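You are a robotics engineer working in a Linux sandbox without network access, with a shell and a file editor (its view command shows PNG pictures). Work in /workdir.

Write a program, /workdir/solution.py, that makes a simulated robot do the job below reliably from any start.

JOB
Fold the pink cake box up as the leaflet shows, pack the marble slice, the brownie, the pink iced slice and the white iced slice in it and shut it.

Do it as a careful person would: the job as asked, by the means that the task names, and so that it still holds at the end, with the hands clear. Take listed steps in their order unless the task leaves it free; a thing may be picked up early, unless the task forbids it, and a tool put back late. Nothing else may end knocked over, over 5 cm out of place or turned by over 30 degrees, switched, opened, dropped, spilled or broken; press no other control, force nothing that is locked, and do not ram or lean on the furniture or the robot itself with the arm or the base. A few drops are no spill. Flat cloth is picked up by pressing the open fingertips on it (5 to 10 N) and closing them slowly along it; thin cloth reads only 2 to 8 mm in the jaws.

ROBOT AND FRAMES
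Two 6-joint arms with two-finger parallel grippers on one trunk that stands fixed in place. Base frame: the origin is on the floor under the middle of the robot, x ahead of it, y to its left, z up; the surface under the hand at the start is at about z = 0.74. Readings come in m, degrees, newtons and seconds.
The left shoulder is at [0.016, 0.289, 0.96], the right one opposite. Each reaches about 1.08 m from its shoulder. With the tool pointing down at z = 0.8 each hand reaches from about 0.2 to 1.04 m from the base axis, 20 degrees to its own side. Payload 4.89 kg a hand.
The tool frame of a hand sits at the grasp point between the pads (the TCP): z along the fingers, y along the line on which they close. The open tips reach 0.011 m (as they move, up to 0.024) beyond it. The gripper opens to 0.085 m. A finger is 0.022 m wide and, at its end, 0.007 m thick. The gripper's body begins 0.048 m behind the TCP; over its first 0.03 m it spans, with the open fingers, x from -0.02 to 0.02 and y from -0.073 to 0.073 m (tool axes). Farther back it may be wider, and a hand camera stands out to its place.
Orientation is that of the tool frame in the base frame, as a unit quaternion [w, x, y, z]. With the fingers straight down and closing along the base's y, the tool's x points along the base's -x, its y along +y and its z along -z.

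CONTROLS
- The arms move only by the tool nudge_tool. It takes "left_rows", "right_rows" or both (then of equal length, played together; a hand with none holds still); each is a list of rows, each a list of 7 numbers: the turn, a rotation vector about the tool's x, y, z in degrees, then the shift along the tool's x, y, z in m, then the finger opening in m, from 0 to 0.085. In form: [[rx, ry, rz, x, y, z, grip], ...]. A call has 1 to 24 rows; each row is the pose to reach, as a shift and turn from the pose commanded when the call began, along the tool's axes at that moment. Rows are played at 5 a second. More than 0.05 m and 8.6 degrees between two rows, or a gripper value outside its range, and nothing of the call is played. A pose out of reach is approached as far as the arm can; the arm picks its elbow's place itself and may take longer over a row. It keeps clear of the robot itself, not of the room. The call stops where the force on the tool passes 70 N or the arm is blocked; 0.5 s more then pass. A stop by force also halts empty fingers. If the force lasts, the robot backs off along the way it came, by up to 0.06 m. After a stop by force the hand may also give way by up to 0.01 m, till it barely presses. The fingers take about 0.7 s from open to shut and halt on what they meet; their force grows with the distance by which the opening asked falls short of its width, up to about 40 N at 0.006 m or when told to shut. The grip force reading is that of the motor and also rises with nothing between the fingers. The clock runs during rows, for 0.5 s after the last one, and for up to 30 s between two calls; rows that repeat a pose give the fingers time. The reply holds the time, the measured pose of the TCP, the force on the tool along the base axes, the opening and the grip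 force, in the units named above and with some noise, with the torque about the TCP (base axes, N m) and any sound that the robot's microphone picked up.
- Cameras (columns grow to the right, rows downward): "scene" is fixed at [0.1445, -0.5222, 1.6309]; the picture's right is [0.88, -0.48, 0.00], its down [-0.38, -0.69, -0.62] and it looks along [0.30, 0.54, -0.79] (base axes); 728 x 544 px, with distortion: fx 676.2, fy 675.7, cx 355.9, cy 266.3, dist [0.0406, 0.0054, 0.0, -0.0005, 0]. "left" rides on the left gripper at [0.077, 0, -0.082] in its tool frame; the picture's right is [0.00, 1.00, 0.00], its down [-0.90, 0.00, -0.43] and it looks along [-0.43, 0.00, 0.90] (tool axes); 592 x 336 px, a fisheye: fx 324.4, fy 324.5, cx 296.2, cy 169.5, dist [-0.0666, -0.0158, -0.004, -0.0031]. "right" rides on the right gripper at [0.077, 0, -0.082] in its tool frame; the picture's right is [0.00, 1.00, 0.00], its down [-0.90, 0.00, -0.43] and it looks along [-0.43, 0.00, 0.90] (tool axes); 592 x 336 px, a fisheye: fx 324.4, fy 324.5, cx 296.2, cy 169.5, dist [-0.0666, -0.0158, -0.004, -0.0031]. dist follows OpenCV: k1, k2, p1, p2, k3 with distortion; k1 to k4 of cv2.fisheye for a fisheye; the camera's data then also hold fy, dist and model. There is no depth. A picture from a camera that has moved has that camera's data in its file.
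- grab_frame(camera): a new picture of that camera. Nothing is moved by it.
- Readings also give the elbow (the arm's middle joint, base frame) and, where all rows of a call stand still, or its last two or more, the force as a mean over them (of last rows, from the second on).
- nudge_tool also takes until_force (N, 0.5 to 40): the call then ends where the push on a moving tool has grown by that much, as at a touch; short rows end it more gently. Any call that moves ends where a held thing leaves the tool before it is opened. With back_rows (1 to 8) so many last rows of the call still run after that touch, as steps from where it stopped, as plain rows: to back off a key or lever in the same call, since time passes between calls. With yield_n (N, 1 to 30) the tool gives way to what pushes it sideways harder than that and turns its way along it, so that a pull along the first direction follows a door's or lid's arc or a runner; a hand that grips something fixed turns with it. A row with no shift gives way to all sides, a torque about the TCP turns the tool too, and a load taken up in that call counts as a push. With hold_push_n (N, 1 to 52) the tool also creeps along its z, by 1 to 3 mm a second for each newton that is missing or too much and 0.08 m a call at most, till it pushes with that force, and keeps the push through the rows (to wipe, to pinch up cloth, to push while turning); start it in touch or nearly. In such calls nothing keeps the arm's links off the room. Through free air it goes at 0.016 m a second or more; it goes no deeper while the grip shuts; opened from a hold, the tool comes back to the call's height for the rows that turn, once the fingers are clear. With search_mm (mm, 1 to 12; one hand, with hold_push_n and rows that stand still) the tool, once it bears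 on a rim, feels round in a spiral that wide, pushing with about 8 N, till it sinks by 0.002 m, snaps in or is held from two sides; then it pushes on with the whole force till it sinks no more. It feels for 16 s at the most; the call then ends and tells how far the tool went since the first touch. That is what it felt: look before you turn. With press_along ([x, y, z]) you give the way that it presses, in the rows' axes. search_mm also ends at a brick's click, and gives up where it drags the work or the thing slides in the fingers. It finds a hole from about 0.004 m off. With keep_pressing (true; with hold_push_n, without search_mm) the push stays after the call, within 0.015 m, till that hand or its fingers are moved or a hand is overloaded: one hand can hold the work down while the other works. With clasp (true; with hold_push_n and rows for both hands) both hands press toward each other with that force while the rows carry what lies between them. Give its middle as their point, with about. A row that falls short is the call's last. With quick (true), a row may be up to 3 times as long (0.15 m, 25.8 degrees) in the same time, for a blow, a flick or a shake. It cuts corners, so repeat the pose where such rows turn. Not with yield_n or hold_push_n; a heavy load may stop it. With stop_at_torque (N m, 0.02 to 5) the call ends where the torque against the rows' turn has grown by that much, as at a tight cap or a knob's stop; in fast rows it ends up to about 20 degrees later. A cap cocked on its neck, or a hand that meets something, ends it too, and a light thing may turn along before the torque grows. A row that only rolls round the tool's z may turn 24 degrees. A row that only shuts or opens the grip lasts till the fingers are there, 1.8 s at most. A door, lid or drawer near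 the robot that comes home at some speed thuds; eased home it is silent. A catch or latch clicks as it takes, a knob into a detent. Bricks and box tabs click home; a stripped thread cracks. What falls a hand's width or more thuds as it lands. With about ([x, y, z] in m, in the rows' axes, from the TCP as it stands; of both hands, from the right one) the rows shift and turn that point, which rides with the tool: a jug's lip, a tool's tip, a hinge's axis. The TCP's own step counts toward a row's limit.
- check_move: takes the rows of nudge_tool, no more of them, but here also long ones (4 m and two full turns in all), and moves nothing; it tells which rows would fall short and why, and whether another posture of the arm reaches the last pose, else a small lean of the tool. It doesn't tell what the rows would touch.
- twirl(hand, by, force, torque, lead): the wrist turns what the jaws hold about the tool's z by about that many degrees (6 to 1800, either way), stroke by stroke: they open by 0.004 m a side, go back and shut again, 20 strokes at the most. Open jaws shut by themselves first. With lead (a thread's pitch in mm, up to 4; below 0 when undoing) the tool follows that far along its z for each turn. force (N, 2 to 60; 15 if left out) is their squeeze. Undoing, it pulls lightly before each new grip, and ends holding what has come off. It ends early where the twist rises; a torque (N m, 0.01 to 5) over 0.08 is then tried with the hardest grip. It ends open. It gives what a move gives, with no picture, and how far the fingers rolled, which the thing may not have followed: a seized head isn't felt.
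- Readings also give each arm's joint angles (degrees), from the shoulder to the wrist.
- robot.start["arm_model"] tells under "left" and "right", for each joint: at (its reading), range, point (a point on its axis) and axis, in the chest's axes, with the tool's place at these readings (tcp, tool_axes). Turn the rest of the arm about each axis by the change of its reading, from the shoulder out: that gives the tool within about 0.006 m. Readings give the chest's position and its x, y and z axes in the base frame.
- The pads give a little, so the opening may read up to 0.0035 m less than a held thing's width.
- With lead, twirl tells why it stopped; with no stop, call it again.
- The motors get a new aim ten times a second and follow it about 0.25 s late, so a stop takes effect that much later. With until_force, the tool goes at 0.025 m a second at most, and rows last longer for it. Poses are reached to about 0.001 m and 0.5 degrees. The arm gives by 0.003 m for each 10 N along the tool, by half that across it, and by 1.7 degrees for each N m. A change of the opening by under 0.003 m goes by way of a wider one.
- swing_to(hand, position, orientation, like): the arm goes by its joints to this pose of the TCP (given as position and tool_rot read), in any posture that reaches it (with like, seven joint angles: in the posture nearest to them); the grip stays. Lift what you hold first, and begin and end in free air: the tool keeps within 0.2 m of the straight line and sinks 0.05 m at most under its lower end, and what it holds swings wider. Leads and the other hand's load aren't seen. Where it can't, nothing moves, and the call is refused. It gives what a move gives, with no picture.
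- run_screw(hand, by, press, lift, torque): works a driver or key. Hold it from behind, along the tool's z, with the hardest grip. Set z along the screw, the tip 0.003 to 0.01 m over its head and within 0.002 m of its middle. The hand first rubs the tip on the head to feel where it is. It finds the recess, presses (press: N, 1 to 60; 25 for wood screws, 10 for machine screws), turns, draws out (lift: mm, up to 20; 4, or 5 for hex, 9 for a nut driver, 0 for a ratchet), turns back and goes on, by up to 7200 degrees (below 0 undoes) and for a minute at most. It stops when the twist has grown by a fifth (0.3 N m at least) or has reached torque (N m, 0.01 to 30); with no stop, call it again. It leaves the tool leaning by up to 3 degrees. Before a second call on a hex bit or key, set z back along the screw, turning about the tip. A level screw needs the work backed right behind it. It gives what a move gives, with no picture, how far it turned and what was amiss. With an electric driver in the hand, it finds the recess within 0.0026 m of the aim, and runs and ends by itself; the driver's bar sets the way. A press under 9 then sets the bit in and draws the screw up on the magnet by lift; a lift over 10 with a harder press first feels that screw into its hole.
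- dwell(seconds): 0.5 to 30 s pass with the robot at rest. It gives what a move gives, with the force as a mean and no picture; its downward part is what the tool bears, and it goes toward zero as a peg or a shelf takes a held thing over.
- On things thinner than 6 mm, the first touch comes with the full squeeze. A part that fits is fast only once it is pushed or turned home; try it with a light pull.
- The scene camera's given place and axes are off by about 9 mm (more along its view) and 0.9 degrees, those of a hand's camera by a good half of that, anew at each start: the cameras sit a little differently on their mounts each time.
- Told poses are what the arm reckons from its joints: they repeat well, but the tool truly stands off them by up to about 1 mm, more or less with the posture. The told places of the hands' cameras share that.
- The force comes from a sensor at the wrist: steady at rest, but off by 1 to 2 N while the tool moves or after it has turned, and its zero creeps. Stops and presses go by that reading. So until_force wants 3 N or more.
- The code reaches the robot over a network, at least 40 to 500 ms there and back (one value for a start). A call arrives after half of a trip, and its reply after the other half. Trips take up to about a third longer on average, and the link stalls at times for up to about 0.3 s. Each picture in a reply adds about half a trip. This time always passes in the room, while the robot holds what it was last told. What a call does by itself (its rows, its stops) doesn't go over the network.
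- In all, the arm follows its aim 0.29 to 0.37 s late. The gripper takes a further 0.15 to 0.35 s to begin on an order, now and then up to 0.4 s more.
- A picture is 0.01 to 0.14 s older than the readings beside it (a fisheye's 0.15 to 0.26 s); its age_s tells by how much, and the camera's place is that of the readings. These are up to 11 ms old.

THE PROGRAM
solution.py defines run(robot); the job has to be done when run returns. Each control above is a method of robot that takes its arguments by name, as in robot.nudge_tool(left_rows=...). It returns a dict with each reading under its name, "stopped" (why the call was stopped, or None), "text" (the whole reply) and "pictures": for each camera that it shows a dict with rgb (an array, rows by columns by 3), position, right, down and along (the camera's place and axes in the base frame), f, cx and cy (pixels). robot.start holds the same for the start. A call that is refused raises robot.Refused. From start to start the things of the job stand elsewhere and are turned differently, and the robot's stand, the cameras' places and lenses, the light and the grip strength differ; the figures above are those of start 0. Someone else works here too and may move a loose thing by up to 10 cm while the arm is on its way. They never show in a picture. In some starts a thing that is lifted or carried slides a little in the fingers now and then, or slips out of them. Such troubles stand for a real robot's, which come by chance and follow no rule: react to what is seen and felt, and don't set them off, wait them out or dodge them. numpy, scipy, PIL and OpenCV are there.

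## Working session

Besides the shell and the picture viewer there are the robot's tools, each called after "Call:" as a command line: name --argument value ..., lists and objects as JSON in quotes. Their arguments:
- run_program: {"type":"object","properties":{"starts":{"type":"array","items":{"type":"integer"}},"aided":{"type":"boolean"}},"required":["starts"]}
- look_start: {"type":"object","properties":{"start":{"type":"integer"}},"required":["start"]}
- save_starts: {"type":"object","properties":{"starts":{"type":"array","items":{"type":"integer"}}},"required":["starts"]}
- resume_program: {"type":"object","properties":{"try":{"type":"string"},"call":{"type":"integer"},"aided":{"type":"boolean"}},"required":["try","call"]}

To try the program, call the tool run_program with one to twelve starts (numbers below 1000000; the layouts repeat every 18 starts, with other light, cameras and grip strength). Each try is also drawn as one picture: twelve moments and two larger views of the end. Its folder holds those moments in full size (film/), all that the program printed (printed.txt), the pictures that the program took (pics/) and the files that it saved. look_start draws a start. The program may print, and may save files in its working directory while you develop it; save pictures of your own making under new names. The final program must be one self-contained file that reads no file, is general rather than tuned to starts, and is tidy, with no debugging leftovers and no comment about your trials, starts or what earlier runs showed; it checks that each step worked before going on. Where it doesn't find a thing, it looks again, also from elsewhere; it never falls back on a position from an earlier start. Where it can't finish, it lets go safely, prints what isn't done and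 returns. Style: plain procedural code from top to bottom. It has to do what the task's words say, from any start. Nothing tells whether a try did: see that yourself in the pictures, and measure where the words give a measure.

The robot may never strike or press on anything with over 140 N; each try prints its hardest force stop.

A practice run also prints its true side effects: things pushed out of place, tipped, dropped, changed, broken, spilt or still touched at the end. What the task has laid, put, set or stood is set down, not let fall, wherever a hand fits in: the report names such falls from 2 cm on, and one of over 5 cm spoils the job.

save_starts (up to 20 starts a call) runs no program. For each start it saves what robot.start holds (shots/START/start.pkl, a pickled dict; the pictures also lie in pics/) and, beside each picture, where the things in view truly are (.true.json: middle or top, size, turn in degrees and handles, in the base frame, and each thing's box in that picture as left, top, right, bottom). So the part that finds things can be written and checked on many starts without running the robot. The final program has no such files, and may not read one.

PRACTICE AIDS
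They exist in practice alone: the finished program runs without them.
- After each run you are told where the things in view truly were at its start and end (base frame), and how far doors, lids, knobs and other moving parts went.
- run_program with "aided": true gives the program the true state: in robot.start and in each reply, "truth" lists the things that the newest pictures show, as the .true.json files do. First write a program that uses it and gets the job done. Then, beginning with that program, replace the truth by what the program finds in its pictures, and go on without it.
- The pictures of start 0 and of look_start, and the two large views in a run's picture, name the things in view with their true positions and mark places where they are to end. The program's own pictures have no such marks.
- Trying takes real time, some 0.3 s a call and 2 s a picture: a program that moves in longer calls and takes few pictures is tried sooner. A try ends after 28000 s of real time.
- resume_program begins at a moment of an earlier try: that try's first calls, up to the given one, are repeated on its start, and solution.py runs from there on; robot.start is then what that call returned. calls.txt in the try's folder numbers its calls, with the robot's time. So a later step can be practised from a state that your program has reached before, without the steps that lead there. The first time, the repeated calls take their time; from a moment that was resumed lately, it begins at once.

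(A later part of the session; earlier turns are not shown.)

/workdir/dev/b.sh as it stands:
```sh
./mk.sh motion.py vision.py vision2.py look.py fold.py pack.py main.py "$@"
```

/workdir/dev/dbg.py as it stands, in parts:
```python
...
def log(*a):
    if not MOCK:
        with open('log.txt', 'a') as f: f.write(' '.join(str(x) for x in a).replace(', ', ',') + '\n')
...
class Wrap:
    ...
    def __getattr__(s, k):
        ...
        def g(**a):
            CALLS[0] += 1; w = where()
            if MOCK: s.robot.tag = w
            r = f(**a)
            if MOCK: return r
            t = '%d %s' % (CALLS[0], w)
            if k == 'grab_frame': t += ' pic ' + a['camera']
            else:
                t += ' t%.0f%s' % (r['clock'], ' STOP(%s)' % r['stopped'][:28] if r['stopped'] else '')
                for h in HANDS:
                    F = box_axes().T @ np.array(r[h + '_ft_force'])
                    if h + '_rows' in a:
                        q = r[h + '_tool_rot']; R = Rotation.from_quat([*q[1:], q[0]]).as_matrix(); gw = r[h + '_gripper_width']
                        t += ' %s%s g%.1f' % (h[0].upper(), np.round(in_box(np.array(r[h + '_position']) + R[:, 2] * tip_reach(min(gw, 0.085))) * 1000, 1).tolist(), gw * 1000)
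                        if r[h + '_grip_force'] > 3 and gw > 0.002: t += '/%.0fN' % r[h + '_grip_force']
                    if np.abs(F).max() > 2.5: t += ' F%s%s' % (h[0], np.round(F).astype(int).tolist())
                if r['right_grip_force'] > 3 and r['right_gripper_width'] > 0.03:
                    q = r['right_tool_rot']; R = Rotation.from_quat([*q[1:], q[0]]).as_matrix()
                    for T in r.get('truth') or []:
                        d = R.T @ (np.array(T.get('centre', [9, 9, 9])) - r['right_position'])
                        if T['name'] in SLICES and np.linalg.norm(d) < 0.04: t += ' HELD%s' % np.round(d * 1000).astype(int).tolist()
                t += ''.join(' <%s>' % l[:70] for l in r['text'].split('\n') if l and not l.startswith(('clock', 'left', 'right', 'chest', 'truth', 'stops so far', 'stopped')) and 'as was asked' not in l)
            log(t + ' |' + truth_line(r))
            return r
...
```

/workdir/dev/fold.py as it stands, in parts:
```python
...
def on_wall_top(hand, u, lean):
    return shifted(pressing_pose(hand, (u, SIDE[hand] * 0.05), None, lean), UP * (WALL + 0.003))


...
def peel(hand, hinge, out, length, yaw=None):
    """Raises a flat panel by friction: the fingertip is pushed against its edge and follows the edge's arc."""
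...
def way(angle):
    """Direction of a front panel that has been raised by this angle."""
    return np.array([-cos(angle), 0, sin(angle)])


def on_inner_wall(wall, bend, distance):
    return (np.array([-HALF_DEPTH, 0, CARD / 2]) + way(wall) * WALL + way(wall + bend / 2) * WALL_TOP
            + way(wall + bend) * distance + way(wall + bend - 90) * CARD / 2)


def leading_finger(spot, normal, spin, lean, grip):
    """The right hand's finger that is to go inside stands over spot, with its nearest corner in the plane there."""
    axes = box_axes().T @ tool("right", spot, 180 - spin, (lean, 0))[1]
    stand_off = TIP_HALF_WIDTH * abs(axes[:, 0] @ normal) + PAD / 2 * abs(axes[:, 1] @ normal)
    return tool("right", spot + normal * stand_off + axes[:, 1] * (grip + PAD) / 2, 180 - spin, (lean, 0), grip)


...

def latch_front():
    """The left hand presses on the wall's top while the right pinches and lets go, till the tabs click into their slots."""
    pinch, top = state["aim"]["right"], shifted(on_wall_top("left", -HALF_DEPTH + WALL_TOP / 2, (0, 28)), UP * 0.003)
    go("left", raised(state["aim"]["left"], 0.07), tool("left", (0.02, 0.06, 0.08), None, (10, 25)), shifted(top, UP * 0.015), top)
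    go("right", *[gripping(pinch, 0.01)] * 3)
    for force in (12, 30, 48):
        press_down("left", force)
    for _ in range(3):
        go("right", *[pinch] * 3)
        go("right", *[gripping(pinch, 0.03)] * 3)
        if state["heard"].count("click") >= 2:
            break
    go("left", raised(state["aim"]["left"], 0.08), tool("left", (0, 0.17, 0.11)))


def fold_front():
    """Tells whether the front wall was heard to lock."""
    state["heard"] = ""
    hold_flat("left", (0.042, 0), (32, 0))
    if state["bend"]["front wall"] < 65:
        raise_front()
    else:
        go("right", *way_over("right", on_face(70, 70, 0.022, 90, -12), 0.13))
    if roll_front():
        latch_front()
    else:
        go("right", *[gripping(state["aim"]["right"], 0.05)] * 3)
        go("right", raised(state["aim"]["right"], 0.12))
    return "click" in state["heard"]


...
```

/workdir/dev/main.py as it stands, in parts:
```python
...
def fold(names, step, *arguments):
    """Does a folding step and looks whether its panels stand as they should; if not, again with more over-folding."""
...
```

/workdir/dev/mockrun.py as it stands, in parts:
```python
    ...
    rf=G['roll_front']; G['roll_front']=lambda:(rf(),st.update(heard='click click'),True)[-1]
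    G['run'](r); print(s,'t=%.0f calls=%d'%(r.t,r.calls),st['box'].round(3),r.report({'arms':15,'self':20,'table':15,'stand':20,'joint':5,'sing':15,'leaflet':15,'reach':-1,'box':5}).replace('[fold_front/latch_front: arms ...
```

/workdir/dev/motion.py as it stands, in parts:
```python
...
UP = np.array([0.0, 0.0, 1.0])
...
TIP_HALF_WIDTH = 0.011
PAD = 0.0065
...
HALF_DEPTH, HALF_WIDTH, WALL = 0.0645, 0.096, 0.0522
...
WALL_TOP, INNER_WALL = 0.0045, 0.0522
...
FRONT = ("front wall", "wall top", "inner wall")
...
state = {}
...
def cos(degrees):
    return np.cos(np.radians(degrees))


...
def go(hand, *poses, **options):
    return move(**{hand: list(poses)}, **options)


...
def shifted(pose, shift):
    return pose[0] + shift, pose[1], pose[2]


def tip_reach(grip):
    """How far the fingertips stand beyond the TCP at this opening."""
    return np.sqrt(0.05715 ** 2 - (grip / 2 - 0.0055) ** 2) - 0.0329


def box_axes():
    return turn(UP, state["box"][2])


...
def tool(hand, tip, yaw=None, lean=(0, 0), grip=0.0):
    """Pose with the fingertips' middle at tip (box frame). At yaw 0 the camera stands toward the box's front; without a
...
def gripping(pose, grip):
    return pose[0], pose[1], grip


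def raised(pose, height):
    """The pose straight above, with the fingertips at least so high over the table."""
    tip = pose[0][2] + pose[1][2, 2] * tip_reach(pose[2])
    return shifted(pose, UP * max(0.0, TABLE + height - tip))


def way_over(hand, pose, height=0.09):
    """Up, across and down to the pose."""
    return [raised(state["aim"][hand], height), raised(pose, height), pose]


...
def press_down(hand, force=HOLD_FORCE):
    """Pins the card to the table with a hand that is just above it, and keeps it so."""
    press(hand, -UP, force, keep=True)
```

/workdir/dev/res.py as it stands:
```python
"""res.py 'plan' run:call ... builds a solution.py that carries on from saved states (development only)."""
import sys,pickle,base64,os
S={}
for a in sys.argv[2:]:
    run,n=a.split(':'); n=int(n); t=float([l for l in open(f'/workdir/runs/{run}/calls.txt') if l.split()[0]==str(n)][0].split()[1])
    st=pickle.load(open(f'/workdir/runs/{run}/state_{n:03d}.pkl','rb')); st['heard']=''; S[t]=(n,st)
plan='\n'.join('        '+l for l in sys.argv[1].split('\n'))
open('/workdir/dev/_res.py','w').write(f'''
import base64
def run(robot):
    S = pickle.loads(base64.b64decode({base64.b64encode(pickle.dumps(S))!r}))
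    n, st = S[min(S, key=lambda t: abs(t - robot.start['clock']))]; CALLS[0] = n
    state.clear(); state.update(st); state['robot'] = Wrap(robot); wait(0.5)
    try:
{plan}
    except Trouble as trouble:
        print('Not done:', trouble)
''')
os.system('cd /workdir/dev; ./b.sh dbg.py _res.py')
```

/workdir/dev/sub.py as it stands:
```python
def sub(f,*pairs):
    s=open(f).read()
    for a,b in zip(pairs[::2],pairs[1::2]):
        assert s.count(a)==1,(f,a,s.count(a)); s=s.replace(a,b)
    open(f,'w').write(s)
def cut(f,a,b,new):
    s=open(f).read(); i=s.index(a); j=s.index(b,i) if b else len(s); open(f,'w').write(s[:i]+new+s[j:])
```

Call:
resume_program --try "040_start2" --call 106 --aided true

```text
start 2: the program ran to its end; ended at 350 s after 102 calls; force stops 0; side effects: none; picture: runs/041_start2/film.png
truly, at the start (base frame, m): pink cake box middle [0.513, 0.165, 0.741], turned -90.0 degrees; marble slice middle [0.541, -0.116, 0.755], turned -173.0 degrees; pink cake box inside top [0.514, 0.165, 0.742], turned -90.0 degrees; brownie middle [0.458, -0.126, 0.755], turned -173.0 degrees; pink iced slice middle [0.469, -0.225, 0.755], turned -173.0 degrees; white iced slice middle [0.553, -0.216, 0.755], turned -173.0 degrees; pink cake box back wall middle [0.604, 0.165, 0.741], turned to -0.0 degrees (shut 90.0, open 0.0); pink cake box right side middle [0.512, 0.043, 0.741], turned to -0.0 degrees (shut 90.0, open 0.0); pink cake box right back ear middle [0.602, 0.043, 0.741], turned to 0.0 degrees (shut 90.0, open 0.0); pink cake box front wall middle [0.422, 0.166, 0.741], turned to -0.0 degrees (shut 90.0, open 0.0); pink cake box lid middle [0.691, 0.165, 0.741], turned to 0.0 degrees (shut 90.0, open 0.0);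 pink cake box right front ear middle [0.421, 0.044, 0.741], turned to -0.0 degrees (shut 90.0, open 0.0); pink cake box wall top middle [0.394, 0.166, 0.741], turned to -0.0 degrees (shut 90.0, open 0.0); pink cake box left side middle [0.514, 0.288, 0.741], turned to -0.0 degrees (shut 90.0, open 0.0); pink cake box left back ear middle [0.604, 0.287, 0.741], turned to 0.0 degrees (shut 90.0, open 0.0); pink cake box right lid wing middle [0.693, 0.052, 0.741], turned to 0.0 degrees (shut 90.0, open 0.0)
truly, at the end (base frame, m): pink cake box middle [0.528, 0.147, 0.741], turned -90.0 degrees; marble slice middle [0.541, -0.116, 0.755], turned -173.0 degrees; pink cake box inside top [0.529, 0.147, 0.742], turned -90.0 degrees; brownie middle [0.458, -0.126, 0.755], turned -173.0 degrees; pink iced slice middle [0.469, -0.225, 0.755], turned -173.0 degrees; white iced slice middle [0.553, -0.216, 0.755], turned -173.0 degrees; pink cake box right side middle [0.528, 0.048, 0.767], turned to 83.6 degrees (shut 90.0, open 0.0); pink cake box left back ear middle [0.591, 0.218, 0.769], turned to 88.8 degrees (shut 90.0, open 0.0); pink cake box left side middle [0.528, 0.245, 0.767], turned to 84.1 degrees (shut 90.0, open 0.0); pink cake box right front ear middle [0.46, 0.076, 0.77], turned to 79.9 degrees (shut 90.0, open 0.0); pink cake box right back ear middle [0.59, 0.075, 0.77], turned to 89.7 degrees (shut 90.0, open 0.0); pink cake box left front ear middle [0.46, 0.217, 0.77], turned to 79.4 degrees (shut 90.0, open 0.0); pink cake box back wall middle [0.618, 0.147, 0.741], turned to 0.2 degrees (shut 90.0, open 0.0); pink cake box left lid wing middle [0.709, 0.259, 0.741], turned to 0.0 degrees (shut 90.0, open 0.0); pink cake box inner wall middle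 [0.392, 0.147, 0.764], turned to 50.8 degrees (shut 90.0, open 0.0); pink cake box front wall middle [0.437, 0.147, 0.742], turned to 1.7 degrees (shut 90.0, open 0.0)
truly, parts that move: pink cake box back wall turns from 90 (shut) to 0 (open) degrees: -0 at the start, -0 to 0.3 on the way, 0.2 at the end; pink cake box right side turns from 90 (shut) to 0 (open) degrees: -0 at the start, -0.1 to 141.8 on the way, 83.6 at the end; pink cake box right back ear turns from 90 (shut) to 0 (open) degrees: 0 at the start, -8.3 to 157.4 on the way, 89.7 at the end; pink cake box front wall turns from 90 (shut) to 0 (open) degrees: -0 at the start, -0.1 to 14.2 on the way, 1.7 at the end; pink cake box lid turns from 90 (shut) to 0 (open) degrees: 0 at the start, -0.3 to 0 on the way, -0.3 at the end; pink cake box right front ear turns from 90 (shut) to 0 (open) degrees: -0 at the start, -8.3 to 148.2 on the way, 79.9 at the end; pink cake box wall top turns from 90 (shut) to 0 (open) degrees: -0 at the start, -0 to 17.2 on the way, 4 at the end; pink cake box left side turns from 90 (shut) to 0 (open) degrees: -0 at the start, -0 to 142.7 on the way, 84.1 at the end
Not done: the front wall did not lock
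```

```bash
cd /workdir/runs; cat > ../dev/fl.sh <<'EOF'
#!/bin/sh
grep "raise_front\|roll_front\|latch" /workdir/runs/$1/log.txt | sed 's/[a-z_]*\/raise_front/RF/; s/raise_front/RF/; s/fold_front\///; s/ t[0-9]* / /; s/Fl\[[^]]*,[23][0-9]\] //' | cut -c1-140 | sed -n $2p
EOF
chmod +x ../dev/fl.sh; ../dev/fl.sh 041_start2 4,14; grep "MATCH 2" 041_start2/log.txt | cut -c1-150
```

```text
116 RF/peel R[-181.4,0.4,-0.2] g0.0 Fr[-8,-1,4] |
117 RF/peel R[-165.0,0.3,36.2] g0.0 Fr[-6,0,2] | box=[3,1,1]/0/t0 fw=-0 iw=31 wt=16
118 RF/peel R[-191.2,-0.2,5.2] g0.0 | fw=0 iw=11 wt=2
119 RF R[-192.3,-28.7,2.3] g49.9 |
120 RF R[-131.8,-28.3,60.5] g49.9 | fw=12 iw=58 wt=17
121 RF R[-138.1,-0.3,47.9] g49.9 | fw=8 iw=83 wt=14
122 RF R[-108.8,-0.2,62.7] g49.9 | fw=2 iw=43 wt=3
123 RF R[-85.6,0.1,63.9] g49.9 |
124 roll_front R[-60.1,-0.1,54.7] g49.9 |
125 roll_front R[-51.6,-0.3,44.7] g43.5 |
126 roll_front R[-49.0,-0.4,38.0] g36.8 |
   MATCH 2 True [579,578] [0.5221,0.1474,-0.0677] true at [1.9,0.6] fw=-1(2) wt=13(3) iw=35(42) ls=86(84) lfe=80(80) lbe=106(89) rs=85(84) rfe=80(80) 
   MATCH 2 True [577,576] [0.5238,0.1471,-0.0888] true at [1.2,-0.1] fw=1(2) wt=-12(3) iw=63(47) ls=85(84) lfe=80(79) lbe=107(89) rs=85(84) rfe=80(80)
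   MATCH 2 True [574,572] [0.5248,0.1468,-0.1258] true at [1.2,0.2] fw=3(3) wt=-20(4) iw=77(53) ls=86(84) lfe=79(79) lbe=90(89) rs=85(84) rfe=81(80) r
   MATCH 2 True [589,590] [0.526,0.1465,-0.1026] true at [2.0,0.5] fw=2(2) wt=-25(4) iw=79(51) ls=85(84) lfe=80(79) lbe=90(89) rs=84(84) rfe=81(80) rb
```

```bash
cd /workdir/dev; python3 - <<'EOF'
from sub import *
cut('fold.py','def leading_finger','def latch_front','''def leading_finger(spot, normal, lean=0, grip=0.05):
    """The tip of the right hand's finger that is to go inside touches the plane through spot."""
    across = way(180 + lean)
    return tool("right", spot + normal * PAD / 2 * abs(across @ normal) - across * (grip + PAD) / 2, None, (lean, 0), grip)


def on_edge(wall, bend):
    edge = on_inner_wall(wall, bend, INNER_WALL)
    return leading_finger(np.array([edge[0], 0, max(0.002, edge[2] - 0.012)]), way(0))


def on_face(wall, bend, distance, lean, grip=0.05):
    return leading_finger(on_inner_wall(wall, bend, distance), way(wall + bend - 90), lean, grip)


def raise_front():
    """Pushes the inner wall up and over, which draws the front wall up after it."""
    ready = shifted(on_edge(0, 0), box_axes() @ way(0) * 0.008)
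    if sum(state["bend"][name] for name in FRONT) < 20:
        peel("right", (-HALF_DEPTH - WALL - WALL_TOP / 2, 0.0), (-1, 0), INNER_WALL + WALL_TOP / 2, 180)
    else:
        go("right", *way_over("right", ready, 0.13))
    go("right", shifted(ready, UP * 0.005), ready, ready)
    for a in ((0, 5), (0, 17), (1, 28), (3, 40), (7, 51), (13, 61), (19, 71)):
        go("right", on_edge(*a))
    for a in ((27, 75, 0.04, -3), (36, 78, 0.04, -6), (45, 80, 0.04, -9), (54, 82, 0.04, -12), (63, 84, 0.04, -12), (72, 86, 0.039, -12)):
        go("right", on_face(*a))


def roll_front():
    """Rolls the inner wall down over the ears and pinches it to the front wall. Tells whether the jaws hold both."""
    go("right", *[on_face(*a) for a in ((79, 89, 0.038, -12), (84, 94, 0.037, -12))])
    go("right", *[on_face(*a) for a in ((86, 100, 0.037, -12), (87, 107, 0.037, -9, 0.044))])
    for bend, lean, grip in ((120, -5, 0.037), (135, 0, 0.030), (150, 0, 0.0225), (165, 0, 0.0145)):
        go("right", *[on_face(89, bend, 0.034 + PAD / 2 * cos(bend - 90), lean, grip)] * 2)
    go("right", *[tool("right", (-HALF_DEPTH + WALL_TOP / 2, 0, 0.018))] * 4)
    return 0.004 < state["reply"]["right_gripper_width"] < 0.011


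''')
sub('fold.py','on_face(70, 70, 0.022, 90, -12), 0.13','on_face(72, 80, 0.035, -12), 0.13')
EOF
python3 - <<'EOF'
exec(open('/workdir/dev/motion.py').read()+open('/workdir/dev/vision.py').read()+open('/workdir/dev/fold.py').read())
state['box']=np.zeros(3)
for lean in (0,-12):
    p=leading_finger(np.array([0,0,0.05]),way(90),lean); tip=p[0]+p[1][:,2]*tip_reach(p[2]); print((tip+p[1][:,1]*0.02825).round(4),(tip-p[1][:,1]*0.02825).round(4))
EOF
```

```text
[-0.0565  0.      0.79  ] [ 0.   -0.    0.79]
[-0.0553  0.      0.7789] [-0.     -0.      0.7907]
```

```bash
cd /workdir/dev; python3 res.py 'print(fold_front())' 040_start2:106 040_start5:113 040_start10:106
```

```text
(no output)
```

Call:
resume_program --try "040_start2" --call 106 --aided true

```text
start 2: the program ran to its end; ended at 227 s after 35 calls; force stops 0; side effects: slice box is still touched; picture: runs/042_start2/film.png
truly, at the start (base frame, m): pink cake box middle [0.513, 0.165, 0.741], turned -90.0 degrees; marble slice middle [0.541, -0.116, 0.755], turned -173.0 degrees; pink cake box inside top [0.514, 0.165, 0.742], turned -90.0 degrees; brownie middle [0.458, -0.126, 0.755], turned -173.0 degrees; pink iced slice middle [0.469, -0.225, 0.755], turned -173.0 degrees; white iced slice middle [0.553, -0.216, 0.755], turned -173.0 degrees; pink cake box back wall middle [0.604, 0.165, 0.741], turned to -0.0 degrees (shut 90.0, open 0.0); pink cake box right side middle [0.512, 0.043, 0.741], turned to -0.0 degrees (shut 90.0, open 0.0); pink cake box right back ear middle [0.602, 0.043, 0.741], turned to 0.0 degrees (shut 90.0, open 0.0); pink cake box front wall middle [0.422, 0.166, 0.741], turned to -0.0 degrees (shut 90.0, open 0.0); pink cake box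 lid middle [0.691, 0.165, 0.741], turned to 0.0 degrees (shut 90.0, open 0.0); pink cake box right front ear middle [0.421, 0.044, 0.741], turned to -0.0 degrees (shut 90.0, open 0.0); pink cake box wall top middle [0.394, 0.166, 0.741], turned to -0.0 degrees (shut 90.0, open 0.0); pink cake box left side middle [0.514, 0.288, 0.741], turned to -0.0 degrees (shut 90.0, open 0.0); pink cake box left back ear middle [0.604, 0.287, 0.741], turned to 0.0 degrees (shut 90.0, open 0.0); pink cake box right lid wing middle [0.693, 0.052, 0.741], turned to 0.0 degrees (shut 90.0, open 0.0)
truly, at the end (base frame, m): pink cake box middle [0.524, 0.148, 0.741], turned -90.0 degrees; marble slice middle [0.541, -0.116, 0.755], turned -173.0 degrees; pink cake box inside top [0.525, 0.148, 0.742], turned -90.0 degrees; brownie middle [0.458, -0.126, 0.755], turned -173.0 degrees; pink iced slice middle [0.469, -0.225, 0.755], turned -173.0 degrees; white iced slice middle [0.553, -0.216, 0.755], turned -173.0 degrees; pink cake box back wall middle [0.615, 0.147, 0.741], turned to 0.3 degrees (shut 90.0, open 0.0); pink cake box right back ear middle [0.586, 0.076, 0.77], turned to 89.7 degrees (shut 90.0, open 0.0); pink cake box left back ear middle [0.587, 0.218, 0.769], turned to 88.9 degrees (shut 90.0, open 0.0); pink cake box right side middle [0.524, 0.049, 0.767], turned to 83.6 degrees (shut 90.0, open 0.0); pink cake box left side middle [0.524, 0.246, 0.767], turned to 84.2 degrees (shut 90.0, open 0.0); pink cake box lid middle [0.702, 0.147, 0.741], turned to -0.3 degrees (shut 90.0, open 0.0); pink cake box right front ear middle [0.457, 0.077, 0.77], turned to 80.0 degrees (shut 90.0, open 0.0); pink cake box left front ear middle [0.457, 0.218, 0.77], turned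 to 79.5 degrees (shut 90.0, open 0.0); pink cake box front wall middle [0.433, 0.148, 0.742], turned to 2.1 degrees (shut 90.0, open 0.0); pink cake box inner wall middle [0.381, 0.148, 0.757], turned to 27.4 degrees (shut 90.0, open 0.0)
truly, parts that move: pink cake box back wall turns from 90 (shut) to 0 (open) degrees: -0 at the start, -0 to 0.3 on the way, 0.3 at the end; pink cake box right side turns from 90 (shut) to 0 (open) degrees: -0 at the start, -0 to 83.7 on the way, 83.6 at the end; pink cake box right back ear turns from 90 (shut) to 0 (open) degrees: 0 at the start, 0 to 89.8 on the way, 89.7 at the end; pink cake box front wall turns from 90 (shut) to 0 (open) degrees: -0 at the start, -0.1 to 16.9 on the way, 2.1 at the end; pink cake box lid turns from 90 (shut) to 0 (open) degrees: 0 at the start, -0.3 to 0 on the way, -0.3 at the end; pink cake box right front ear turns from 90 (shut) to 0 (open) degrees: -0 at the start, -0 to 80.1 on the way, 80 at the end; pink cake box wall top turns from 90 (shut) to 0 (open) degrees: -0 at the start, -0 to 17.3 on the way, 2 at the end; pink cake box left side turns from 90 (shut) to 0 (open) degrees: -0 at the start, -0 to 84.3 on the way, 84.2 at the end
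False
```

```bash
cd /workdir/dev; ./fl.sh 042_start2 6,45
```

```text
118 RF/peel R[-190.9,-0.2,4.7] g0.0 | fw=0 iw=11 wt=2
119 RF R[-212.9,-0.2,2.9] g50.5 |
120 RF R[-205.2,0.1,2.6] g49.9 Fr[-3,1,1] | fw=-0 iw=12
121 RF R[-203.1,-0.0,4.1] g50.5 Fr[-3,1,0] | iw=13
122 RF R[-199.5,-0.3,16.3] g50.5 | fw=2 iw=19 wt=7
123 RF R[-192.1,0.1,28.3] g50.8 | fw=4 iw=25 wt=10
124 RF R[-180.4,0.1,42.1] g50.8 Fr[-3,0,1] | fw=9 iw=32 wt=15
125 RF R[-165.6,0.0,54.4] g50.8 | fw=13 iw=43 wt=17
126 RF R[-148.6,-0.4,62.2] g50.5 | fw=17 iw=61
127 RF R[-136.3,0.1,67.7] g50.5 | fw=2 iw=27 wt=2
128 RF R[-122.9,-0.3,71.6] g50.5 |
129 RF R[-109.5,0.2,73.2] g50.5 |
130 RF R[-95.1,-0.4,71.9] g50.5 |
131 RF R[-82.3,-0.4,69.3] g50.5 |
132 RF R[-70.6,-0.4,64.6] g50.5 |
133 roll_front R[-57.8,-0.0,53.5] g50.5 |
134 roll_front R[-51.8,-0.3,45.8] g44.4 |
135 roll_front R[-49.2,0.3,37.9] g37.7 |
136 roll_front R[-51.3,0.3,32.4] g30.4 |
137 roll_front R[-54.1,0.2,26.2] g22.3 |
138 roll_front R[-57.5,0.6,21.5] g14.5 |
139 roll_front R[-62.1,0.1,18.8] g0.0 |
```

```bash
cd /workdir/dev; python3 - <<'EOF'
from sub import *
cut('fold.py','def leading_finger','def latch_front','''def leading_finger(spot, normal, spin, lean, grip=0.05):
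    """The right hand's finger that is to go inside stands over spot, with its nearest corner in the plane there."""
    axes = box_axes().T @ tool("right", spot, 180 - spin, (lean, 0))[1]
    stand_off = TIP_HALF_WIDTH * abs(axes[:, 0] @ normal) + PAD / 2 * abs(axes[:, 1] @ normal)
    return tool("right", spot + normal * stand_off + axes[:, 1] * (grip + PAD) / 2, 180 - spin, (lean, 0), grip)


def on_edge(wall, bend, depth, lean):
    return leading_finger(on_inner_wall(wall, bend, INNER_WALL) - way(90 + lean) * depth, way(lean), 0, lean)


def on_face(wall, bend, distance, spin, lean, grip=0.05):
    return leading_finger(on_inner_wall(wall, bend, distance), way(wall + bend - 90), spin, lean, grip)


def raise_front():
    """Shovels the fingers in under the inner wall and pushes near its crease, so that the front wall rises with it."""
    ready = tool("right", (-HALF_DEPTH - WALL - WALL_TOP - INNER_WALL - 0.019, -0.028, 0.002), 180, grip=0.05)
    if sum(state["bend"][name] for name in FRONT) < 20:
        peel("right", (-HALF_DEPTH - WALL - WALL_TOP / 2, 0.0), (-1, 0), INNER_WALL + WALL_TOP / 2, 180)
    else:
        go("right", *way_over("right", ready, 0.13))
    go("right", *[ready] * 4)
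    for a in ((0, 12, 0.01, 0), (1, 20, 0.012, -3), (3, 28, 0.014, -9), (5, 35, 0.017, -18), (8, 41, 0.022, -26), (10, 46, 0.03, -32)):
        go("right", on_edge(*a))
    for a in ((18, 48, 0.021, 0, -29), (27, 49, 0.02, 0, -23), (36, 50, 0.02, 0, -16), (45, 51, 0.02, 25, -12), (54, 52, 0.02, 55, -12), (63, 54, 0.021, 90, -12), (72, 58, 0.022, 90, -12)):
        go("right", on_face(*a))


def roll_front():
    """Rolls the inner wall down over the ears and pinches it to the front wall. Tells whether the jaws hold both."""
    for a in ((79, 66, 0.024), (83, 78, 0.029), (85, 90, 0.034)):
        go("right", on_face(*a, 90, -12))
    go("right", *[on_face(*a) for a in ((86, 100, 0.036, 90, -12), (87, 107, 0.037, 90, -9, 0.044))])
    for bend, lean, grip in ((120, -5, 0.037), (135, 0, 0.030), (150, 0, 0.0225), (165, 0, 0.0145)):
        go("right", *[on_face(89, bend, 0.034 + PAD / 2 * cos(bend - 90), 90, lean, grip)] * 2)
    go("right", *[tool("right", (-HALF_DEPTH + WALL_TOP / 2, 0, 0.018))] * 4)
    return 0.004 < state["reply"]["right_gripper_width"] < 0.011


''')
sub('fold.py','on_face(72, 80, 0.035, -12), 0.13','on_face(70, 58, 0.022, 90, -12), 0.13')
EOF
./b.sh dbg.py;  python3 mockrun.py 2>&1 | cut -c1-260 | grep -v "\]  *$"; python3 res.py 'print(fold_front())' 040_start2:106 040_start5:113 040_start10:106
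```

```text
(no output)
```

Call:
resume_program --try "040_start2" --call 106 --aided true

```text
start 2: the program ran to its end; ended at 231 s after 37 calls; force stops 0; side effects: slice box is still touched; picture: runs/043_start2/film.png
truly, at the start (base frame, m): pink cake box middle [0.513, 0.165, 0.741], turned -90.0 degrees; marble slice middle [0.541, -0.116, 0.755], turned -173.0 degrees; pink cake box inside top [0.514, 0.165, 0.742], turned -90.0 degrees; brownie middle [0.458, -0.126, 0.755], turned -173.0 degrees; pink iced slice middle [0.469, -0.225, 0.755], turned -173.0 degrees; white iced slice middle [0.553, -0.216, 0.755], turned -173.0 degrees; pink cake box back wall middle [0.604, 0.165, 0.741], turned to -0.0 degrees (shut 90.0, open 0.0); pink cake box right side middle [0.512, 0.043, 0.741], turned to -0.0 degrees (shut 90.0, open 0.0); pink cake box right back ear middle [0.602, 0.043, 0.741], turned to 0.0 degrees (shut 90.0, open 0.0); pink cake box front wall middle [0.422, 0.166, 0.741], turned to -0.0 degrees (shut 90.0, open 0.0); pink cake box lid middle [0.691, 0.165, 0.741], turned to 0.0 degrees (shut 90.0, open 0.0); pink cake box right front ear middle [0.421, 0.044, 0.741], turned to -0.0 degrees (shut 90.0, open 0.0); pink cake box wall top middle [0.394, 0.166, 0.741], turned to -0.0 degrees (shut 90.0, open 0.0); pink cake box left side middle [0.514, 0.288, 0.741], turned to -0.0 degrees (shut 90.0, open 0.0); pink cake box left back ear middle [0.604, 0.287, 0.741], turned to 0.0 degrees (shut 90.0, open 0.0); pink cake box right lid wing middle [0.693, 0.052, 0.741], turned to 0.0 degrees (shut 90.0, open 0.0)
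truly, at the end (base frame, m): pink cake box middle [0.524, 0.147, 0.741], turned -90.0 degrees; marble slice middle [0.541, -0.116, 0.755], turned -173.0 degrees; pink cake box inside top [0.525, 0.147, 0.742], turned -90.0 degrees; brownie middle [0.458, -0.126, 0.755], turned -173.0 degrees; pink iced slice middle [0.469, -0.225, 0.755], turned -173.0 degrees; white iced slice middle [0.553, -0.216, 0.755], turned -173.0 degrees; pink cake box back wall middle [0.615, 0.147, 0.741], turned to 0.3 degrees (shut 90.0, open 0.0); pink cake box inner wall middle [0.448, 0.147, 0.822], turned to 11.2 degrees (shut 90.0, open 0.0); pink cake box right back ear middle [0.586, 0.067, 0.775], turned to 89.8 degrees (shut 90.0, open 0.0); pink cake box left back ear middle [0.587, 0.228, 0.775], turned to 88.9 degrees (shut 90.0, open 0.0); pink cake box wall top middle [0.447, 0.147, 0.794], turned to 4.0 degrees (shut 90.0, open 0.0); pink cake box front wall middle [0.454, 0.147, 0.766], turned to 76.5 degrees (shut 90.0, open 0.0); pink cake box right side middle [0.524, 0.041, 0.765], turned to 66.9 degrees (shut 90.0, open 0.0); pink cake box left side middle [0.524, 0.253, 0.765], turned to 67.3 degrees (shut 90.0, open 0.0); pink cake box lid middle [0.702, 0.147, 0.741], turned to -0.2 degrees (shut 90.0, open 0.0); pink cake box left front ear middle [0.463, 0.226, 0.776], turned to 90.9 degrees (shut 90.0, open 0.0)
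truly, parts that move: pink cake box back wall turns from 90 (shut) to 0 (open) degrees: -0 at the start, -0 to 0.3 on the way, 0.3 at the end; pink cake box right side turns from 90 (shut) to 0 (open) degrees: -0 at the start, -0 to 83.7 on the way, 66.9 at the end; pink cake box right back ear turns from 90 (shut) to 0 (open) degrees: 0 at the start, 0 to 89.8 on the way, 89.8 at the end; pink cake box front wall turns from 90 (shut) to 0 (open) degrees: -0 at the start, -0.1 to 136.2 on the way, 76.5 at the end; pink cake box lid turns from 90 (shut) to 0 (open) degrees: 0 at the start, -0.2 to 0 on the way, -0.2 at the end; pink cake box right front ear turns from 90 (shut) to 0 (open) degrees: -0 at the start, -0 to 159.3 on the way, 153.6 at the end; pink cake box wall top turns from 90 (shut) to 0 (open) degrees: -0 at the start, -0 to 16.6 on the way, 4 at the end; pink cake box left side turns from 90 (shut) to 0 (open) degrees: -0 at the start, -0 to 84.3 on the way, 67.3 at the end
False
```

```bash
cd /workdir/dev; ./fl.sh 043_start2 7,48
```

```text
119 RF R[-191.3,-27.6,3.0] g49.9 |
120 RF R[-182.0,-29.1,2.0] g49.9 |
121 RF R[-179.3,-28.4,8.7] g50.5 | fw=2 iw=12 wt=4
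122 RF R[-173.8,-28.4,17.4] g50.5 Fr[-3,0,0] | fw=1 iw=20 wt=9
123 RF R[-166.0,-27.6,19.8] g50.5 | fw=5 iw=23 wt=11
124 RF R[-155.4,-28.4,23.4] g50.5 | fw=11 wt=12
125 RF R[-143.6,-27.8,23.4] g50.5 | fw=14 iw=24 wt=13
126 RF R[-136.4,-28.6,33.0] g49.9 | fw=21 iw=25 wt=14
127 RF R[-129.6,-28.0,43.6] g49.9 | fw=30 iw=23 wt=13
128 RF R[-121.8,-28.1,53.4] g49.9 | fw=41 iw=21 ls=83 wt=11
129 RF R[-123.4,-25.5,59.5] g49.9 | fw=53 iw=17 lfe=82 ls=81 rfe=82 rs=82 wt=8
130 RF R[-121.7,-16.1,62.9] g49.9 | fw=64 iw=16 lfe=84 ls=80 rfe=84 rs=80
131 RF R[-108.9,-0.1,64.9] g49.9 | fw=75 iw=15 lfe=86 ls=79 rfe=86 rs=79 wt=7
132 RF R[-95.4,0.4,66.5] g49.9 | fw=85 lfe=88 rfe=88
133 roll_front R[-81.8,0.6,64.8] g49.9 | fw=93 iw=18 lfe=102 rfe=102 wt=10
134 roll_front R[-69.2,-0.0,60.7] g49.9 | fw=102 iw=20 lfe=128 ls=73 rfe=128 rs=73 wt=12
135 roll_front R[-59.6,0.1,55.0] g50.5 Fr[0,-1,3] | box=[3,0,1]/0/t0 fw=112 lfe=140 ls=69 rfe=140 rs=69 wt=11
136 roll_front R[-51.0,0.5,47.4] g44.7 Fr[1,0,6] | fw=122 iw=21 lfe=155 ls=66 rfe=155 rs=66 wt=13
137 roll_front R[-49.0,0.2,38.4] g37.1 Fr[-1,0,4] | fw=132 iw=12 lfe=159 ls=60 rfe=159 rs=60 wt=5
138 roll_front R[-50.6,0.2,32.8] g30.4 Fr[0,-1,4] | fw=136 lfe=155 ls=49 rfe=155 rs=49 wt=4
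139 roll_front R[-54.1,-0.6,25.4] g22.0 Fr[0,-1,4] | lfe=154 rfe=154 rs=47
140 roll_front R[-57.4,-0.1,20.7] g13.9 | fw=133 iw=11 lfe=150 rfe=150
141 roll_front R[-62.0,0.4,17.4] g0.0 | fw=117 lfe=133 ls=55 rfe=133 rs=55 wt=3
```

```bash
cd /workdir/dev; python3 - <<'EOF'
from sub import *
cut('fold.py','    for a in ((0, 12, 0.01, 0)','''def roll_front''','''    for a in ((0, 12, 0.01, 0), (1, 20, 0.012, 0), (2, 30, 0.014, 0), (4, 41, 0.015, 0), (7, 53, 0.016, 0), (10, 65, 0.017, 0), (12, 76, 0.018, 0), (8, 64, 0.025, -16), (8, 56, 0.031, -28)):
        go("right", on_edge(*a))
    for a in ((18, 60, 0.021, 0, -24), (27, 62, 0.02, 0, -18), (36, 63, 0.02, 0, -12), (45, 64, 0.02, 25, -12), (54, 65, 0.02, 55, -12), (63, 66, 0.021, 90, -12), (72, 70, 0.022, 90, -12)):
        go("right", on_face(*a))


''')
sub('fold.py','((79, 66, 0.024), (83, 78, 0.029), (85, 90, 0.034))','((79, 77, 0.023), (83, 86, 0.025), (85, 94, 0.031))')
EOF
python3 res.py 'print(fold_front())' 040_start2:106 040_start5:113 040_start10:106
```

```text
(no output)
```

Call:
resume_program --try "040_start2" --call 106 --aided true

```text
start 2: the program ran to its end; ended at 246 s after 46 calls; force stops 0; side effects: none; picture: runs/044_start2/film.png
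truly, at the start (base frame, m): pink cake box middle [0.513, 0.165, 0.741], turned -90.0 degrees; marble slice middle [0.541, -0.116, 0.755], turned -173.0 degrees; pink cake box inside top [0.514, 0.165, 0.742], turned -90.0 degrees; brownie middle [0.458, -0.126, 0.755], turned -173.0 degrees; pink iced slice middle [0.469, -0.225, 0.755], turned -173.0 degrees; white iced slice middle [0.553, -0.216, 0.755], turned -173.0 degrees; pink cake box back wall middle [0.604, 0.165, 0.741], turned to -0.0 degrees (shut 90.0, open 0.0); pink cake box right side middle [0.512, 0.043, 0.741], turned to -0.0 degrees (shut 90.0, open 0.0); pink cake box right back ear middle [0.602, 0.043, 0.741], turned to 0.0 degrees (shut 90.0, open 0.0); pink cake box front wall middle [0.422, 0.166, 0.741], turned to -0.0 degrees (shut 90.0, open 0.0); pink cake box lid middle [0.691, 0.165, 0.741], turned to 0.0 degrees (shut 90.0, open 0.0); pink cake box right front ear middle [0.421, 0.044, 0.741], turned to -0.0 degrees (shut 90.0, open 0.0); pink cake box wall top middle [0.394, 0.166, 0.741], turned to -0.0 degrees (shut 90.0, open 0.0); pink cake box left side middle [0.514, 0.288, 0.741], turned to -0.0 degrees (shut 90.0, open 0.0); pink cake box left back ear middle [0.604, 0.287, 0.741], turned to 0.0 degrees (shut 90.0, open 0.0); pink cake box right lid wing middle [0.693, 0.052, 0.741], turned to 0.0 degrees (shut 90.0, open 0.0)
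truly, at the end (base frame, m): pink cake box middle [0.52, 0.148, 0.741], turned -90.0 degrees; marble slice middle [0.541, -0.116, 0.755], turned -173.0 degrees; pink cake box inside top [0.521, 0.148, 0.742], turned -90.0 degrees; brownie middle [0.458, -0.126, 0.755], turned -173.0 degrees; pink iced slice middle [0.469, -0.225, 0.755], turned -173.0 degrees; white iced slice middle [0.553, -0.216, 0.755], turned -173.0 degrees; pink cake box wall top middle [0.458, 0.149, 0.793], turned to 88.9 degrees (shut 90.0, open 0.0); pink cake box inner wall middle [0.46, 0.149, 0.768], turned to 90.3 degrees (shut 90.0, open 0.0); pink cake box front wall middle [0.455, 0.149, 0.767], turned to 89.5 degrees (shut 90.0, open 0.0); pink cake box left front ear middle [0.458, 0.216, 0.767], turned to 89.6 degrees (shut 90.0, open 0.0); pink cake box right front ear middle [0.457, 0.082, 0.767], turned to 89.6 degrees (shut 90.0, open 0.0); pink cake box left side middle [0.521, 0.244, 0.767], turned to 89.2 degrees (shut 90.0, open 0.0); pink cake box right side middle [0.519, 0.052, 0.767], turned to 89.2 degrees (shut 90.0, open 0.0); pink cake box right back ear middle [0.582, 0.079, 0.767], turned to 89.6 degrees (shut 90.0, open 0.0); pink cake box left back ear middle [0.583, 0.216, 0.767], turned to 88.7 degrees (shut 90.0, open 0.0); pink cake box back wall middle [0.611, 0.147, 0.741], turned to -0.0 degrees (shut 90.0, open 0.0)
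truly, parts that move: pink cake box back wall turns from 90 (shut) to 0 (open) degrees: -0 at the start, -0.1 to 0.3 on the way, -0 at the end; pink cake box right side turns from 90 (shut) to 0 (open) degrees: -0 at the start, -0 to 89.2 on the way, 89.2 at the end; pink cake box right back ear turns from 90 (shut) to 0 (open) degrees: 0 at the start, 0 to 89.8 on the way, 89.6 at the end; pink cake box front wall turns from 90 (shut) to 0 (open) degrees: -0 at the start, -0.1 to 91.1 on the way, 89.5 at the end; pink cake box lid turns from 90 (shut) to 0 (open) degrees: 0 at the start, -0.2 to 0 on the way, -0.2 at the end; pink cake box right front ear turns from 90 (shut) to 0 (open) degrees: -0 at the start, -0 to 99.8 on the way, 89.6 at the end; pink cake box wall top turns from 90 (shut) to 0 (open) degrees: -0 at the start, -0 to 89.5 on the way, 88.9 at the end; pink cake box left side turns from 90 (shut) to 0 (open) degrees: -0 at the start, -0 to 89.2 on the way, 89.2 at the end
True
```

```bash
cd /workdir/dev; ./fl.sh 044_start2 11,48
```

```text
123 RF R[-171.5,-28.8,28.3] g50.5 Fr[-5,0,1] | iw=27 wt=12
124 RF R[-158.7,-28.4,39.4] g50.5 Fr[-4,0,2] | iw=42 wt=16
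125 RF R[-145.2,-28.5,46.7] g50.5 | fw=2 iw=56
126 RF R[-132.9,-29.2,48.9] g50.5 | fw=6 iw=67 wt=15
127 RF R[-140.5,-29.1,33.6] g50.5 | fw=5 iw=56 wt=11
128 RF R[-139.2,-29.2,25.2] g50.5 | fw=6 iw=51 wt=10
129 RF R[-133.5,-29.3,38.4] g50.5 | fw=17 iw=50
130 RF R[-125.6,-29.2,48.0] g49.9 | fw=25 iw=52 wt=11
131 RF R[-116.9,-29.3,57.2] g49.9 | fw=34
132 RF R[-117.8,-26.4,62.5] g49.9 | fw=43 iw=53 ls=83 rs=83 wt=10
133 RF R[-115.3,-16.4,63.9] g49.9 | fw=50 iw=56 lfe=81 ls=82 rfe=81 rs=82 wt=11
134 RF R[-104.9,-0.8,63.9] g49.9 | box=[3,0,1]/0/t0 fw=57 iw=60 lfe=82 ls=81 rfe=83 rs=81 wt=13
135 RF R[-91.6,-0.3,65.1] g49.9 | fw=68 lfe=85 ls=80 rfe=85 rs=80
136 roll_front R[-80.2,-0.6,61.9] g50.5 Fr[-1,0,3] | fw=76 iw=65 lfe=86 ls=79 rfe=87 wt=14
137 roll_front R[-71.7,-0.6,57.9] g50.5 Fr[-1,-1,3] | fw=83 iw=69 lfe=89 rfe=89 wt=15
138 roll_front R[-62.8,-0.6,54.4] g50.5 Fr[0,0,4] | fw=91 lfe=101 ls=81 rfe=100 rs=81 wt=14
139 roll_front R[-50.5,-0.4,47.6] g46.7 Fr[1,-3,7] | iw=86 lfe=92 ls=83 rfe=98 rs=84 wt=13
140 roll_front R[-48.2,-0.3,39.6] g39.7 Fr[2,-1,7] | fw=90 iw=106 lfe=90 ls=84 rfe=90 wt=14
141 roll_front R[-49.2,0.1,35.2] g31.9/5N Fr[2,-2,11] | box=[3,1,1]/0/t0 iw=113 ls=85 rs=85 wt=23
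142 roll_front R[-52.4,0.0,33.2] g25.2/10N Fr[2,-4,20] | iw=117 ls=86 rs=86 wt=33
143 roll_front STOP(stopped in row 2 (right hand) R[-54.7,0.3,23.3] g18.3 Fr[3,0,0] | ls=87 rs=87 wt=41
144 roll_front R[-59.7,0.7,21.5] g6.1/31N Fr[10,-1,6] | fw=91 iw=126 ls=88 rs=88 wt=53
145 latch_front L[-62.3,50.3,61.3] g0.0 Fr[1,-2,7] | box=[0,1,1]/0/t0 bw=-0 iw=125 wt=54
146 latch_front Fl[-2,0,3] R[-62.4,0.6,21.8] g10.4 | box=[0,0,1]/0/t0 bw=0 fw=90 iw=123 wt=51
147 latch_front/press_down L[-62.3,50.5,60.6] g0.0 Fl[-3,-1,12] | fw=91 iw=120 wt=56
148 latch_front/press_down L[-61.5,50.5,59.4] g0.0 | iw=104 ls=89 rs=89 wt=73
149 latch_front/press_down L[-61.5,50.5,59.2] g0.0 Fl[-10,-1,50] |
150 latch_front Fl[-10,-1,50] R[-62.1,0.6,19.6] g8.4/30N Fr[3,-1,11] |
151 latch_front Fl[-6,-1,46] R[-62.3,1.0,20.3] g29.6 <heard: click,click> | iw=90 wt=90
152 latch_front L[-2.3,172.0,106.8] g0.0 | box=[-1,1,1]/0/t0 fw=90 wt=89
```

```bash
cd /workdir/dev; grep "roll_front\|latch" ../runs/040_start1/log.txt | sed 's/fold_front\///; s/ t[0-9]* / /' | cut -c1-150; grep -c . ../runs/044_start2/calls.txt; ls ../runs/044_start2/film | head -20
```

```text
122 roll_front Fl[-3,1,31] R[-57.7,0.4,55.9] g50.0 | fw=72 iw=88 lfe=97 rfe=96
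123 roll_front Fl[-2,0,30] R[-53.4,0.3,44.5] g44.0 | fw=76 iw=101 lfe=91 ls=89 rfe=91 rs=89 wt=14
124 roll_front Fl[-2,0,30] R[-49.9,0.0,37.1] g37.3 | fw=86 iw=110 lfe=89 ls=88 rfe=89 rs=88 wt=13
125 roll_front Fl[-2,1,30] R[-51.4,-0.3,31.0] g30.5 | fw=88 iw=123 ls=89 rs=89
126 roll_front Fl[-2,1,30] R[-54.3,0.2,24.9] g22.7 | fw=90 iw=136 lfe=90 rfe=90
127 roll_front Fl[-2,1,30] R[-57.9,-0.2,19.9] g13.5 Fr[4,-2,1] | fw=91 iw=135 ls=90 rs=90 wt=31
128 roll_front Fl[-2,1,31] R[-61.5,-0.2,17.6] g5.9/39N Fr[6,-1,0] | iw=127 wt=52
129 latch_front L[-62.0,50.3,61.7] g0.0 | box=[-2,1,1]/0/t0 bw=-0 iw=126 wt=53
130 latch_front R[-63.1,0.3,17.1] g10.5 | box=[-4,1,1]/0/t0 fw=90 iw=125 wt=47
131 latch_front/press_down L[-61.3,50.5,60.2] g0.0 Fl[-3,0,12] | bw=0 iw=119 ls=88 rs=88 wt=54
132 latch_front/press_down L[-60.6,50.3,58.3] g0.0 Fl[-4,-2,30] | iw=100 ls=89 rs=89 wt=75
133 latch_front/press_down L[-60.1,50.3,58.0] g0.0 Fl[-7,-2,50] | fw=91 wt=74
134 latch_front Fl[3,0,47] R[-65.2,0.5,16.3] g6.5/38N Fr[-6,0,-1] | box=[-3,2,2]/1/t1 bw=-1 fw=90 iw=98 wt=83
135 latch_front Fl[-1,1,49] R[-65.0,0.8,17.3] g30.5 <heard: click,click> | box=[-4,2,3]/1/t2 bw=-2 iw=83 ls=90 rs=90 wt=97
136 latch_front L[-3.4,172.5,100.4] g0.0 | box=[-8,2,1]/1/t0 bw=-0 iw=84 wt=96
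152
00_180s.png
01_192s.png
02_192s.png
03_202s.png
04_202s.png
05_214s.png
06_214s.png
07_226s.png
08_226s.png
09_238s.png
10_238s.png
11_246s.png
```

```bash
cd /workdir/dev; python3 - <<'EOF'
from sub import *
cut('fold.py','def on_edge','def fold_front','''def on_edge(wall, bend, depth, lean=0):
    return leading_finger(on_inner_wall(wall, bend, INNER_WALL) - way(90 + lean) * depth, way(lean), 0, lean)


def on_face(wall, bend, distance, spin=90, lean=-12, grip=0.05):
    return leading_finger(on_inner_wall(wall, bend, distance), way(wall + bend - 90), spin, lean, grip)


def raise_front():
    """Creases the inner wall, shovels the fingers in under it and pushes near the crease, which raises the front wall."""
    ready = shifted(on_edge(0, 12, 0.01), box_axes() @ way(0) * 0.009)
    if sum(state["bend"][name] for name in FRONT) < 20:
        peel("right", (-HALF_DEPTH - WALL - WALL_TOP / 2, 0.0), (-1, 0), INNER_WALL + WALL_TOP / 2, 180)
    else:
        go("right", *way_over("right", ready, 0.13))
    go("right", *[ready] * 4)
    go("right", *[on_edge(*a) for a in ((0, 12, 0.01), (1, 20, 0.012), (2, 30, 0.014), (4, 41, 0.015), (7, 53, 0.016),
                                        (10, 65, 0.017), (12, 76, 0.018))], step=0.007)
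    go("right", on_edge(8, 64, 0.025, -16), on_edge(8, 56, 0.031, -28))
    go("right", *[on_face(*a) for a in ((18, 60, 0.021, 0, -24), (27, 62, 0.02, 0, -18), (36, 63, 0.02, 0))], step=0.006)
    go("right", *[on_face(*a) for a in ((43, 64, 0.02, 25), (50, 65, 0.02, 55), (57, 67, 0.021))], step=0.006)


def roll_front():
    """Rolls the inner wall down over the ears and pinches it to the front wall. Tells whether the jaws hold both."""
    go("right", *[on_face(*a) for a in ((63, 70, 0.021), (68, 77, 0.022), (71, 87, 0.025))], step=0.005)
    for wall, bend, distance, lean, grip in ((73, 98, 0.03, -12, 0.046), (75, 108, 0.034, -10, 0.04), (78, 116, 0.035, -8, 0.036),
                                             (85, 124, 0.036, -4, 0.033), (89, 135, 0.036, 0, 0.0295),
                                             (89, 150, 0.036, 0, 0.0225), (89, 165, 0.035, 0, 0.0145)):
        go("right", *[on_face(wall, bend, distance, 90, lean, grip)] * 2)
    go("right", *[tool("right", (-HALF_DEPTH + WALL_TOP / 2, 0, 0.018))] * 4)
    return 0.004 < state["reply"]["right_gripper_width"] < 0.011


def latch_front():
    """The left hand presses on the wall's top while the right pinches and lets go, till the tabs click into their slots."""
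    pinch, top = state["aim"]["right"], shifted(on_wall_top("left", -HALF_DEPTH + WALL_TOP / 2, (0, 28)), UP * 0.003)
    go("left", raised(state["aim"]["left"], 0.07), tool("left", (0.02, 0.06, 0.08), None, (10, 25)), shifted(top, UP * 0.015), top)
    press_down("left", 12)
    go("right", *[gripping(pinch, 0.01)] * 3)
    press_down("left", 30)
    press_down("left", 48)
    for _ in range(3):
        go("right", *[pinch] * 3)
        go("right", *[gripping(pinch, 0.03)] * 3)
        if state["heard"].count("click") >= 2:
            break
    go("left", raised(state["aim"]["left"], 0.08), tool("left", (0, 0.17, 0.11)))


''')
sub('fold.py','on_face(70, 58, 0.022, 90, -12), 0.13','on_face(63, 60, 0.022), 0.13')
sub('dbg.py',"r['stopped'][:28]","r['stopped'][11:90].replace('(right hand)','').replace('(left hand)','')[:50]")
EOF
python3 res.py 'print(fold_front())' 040_start2:106 040_start5:113 040_start10:106
```

```text
(no output)
```

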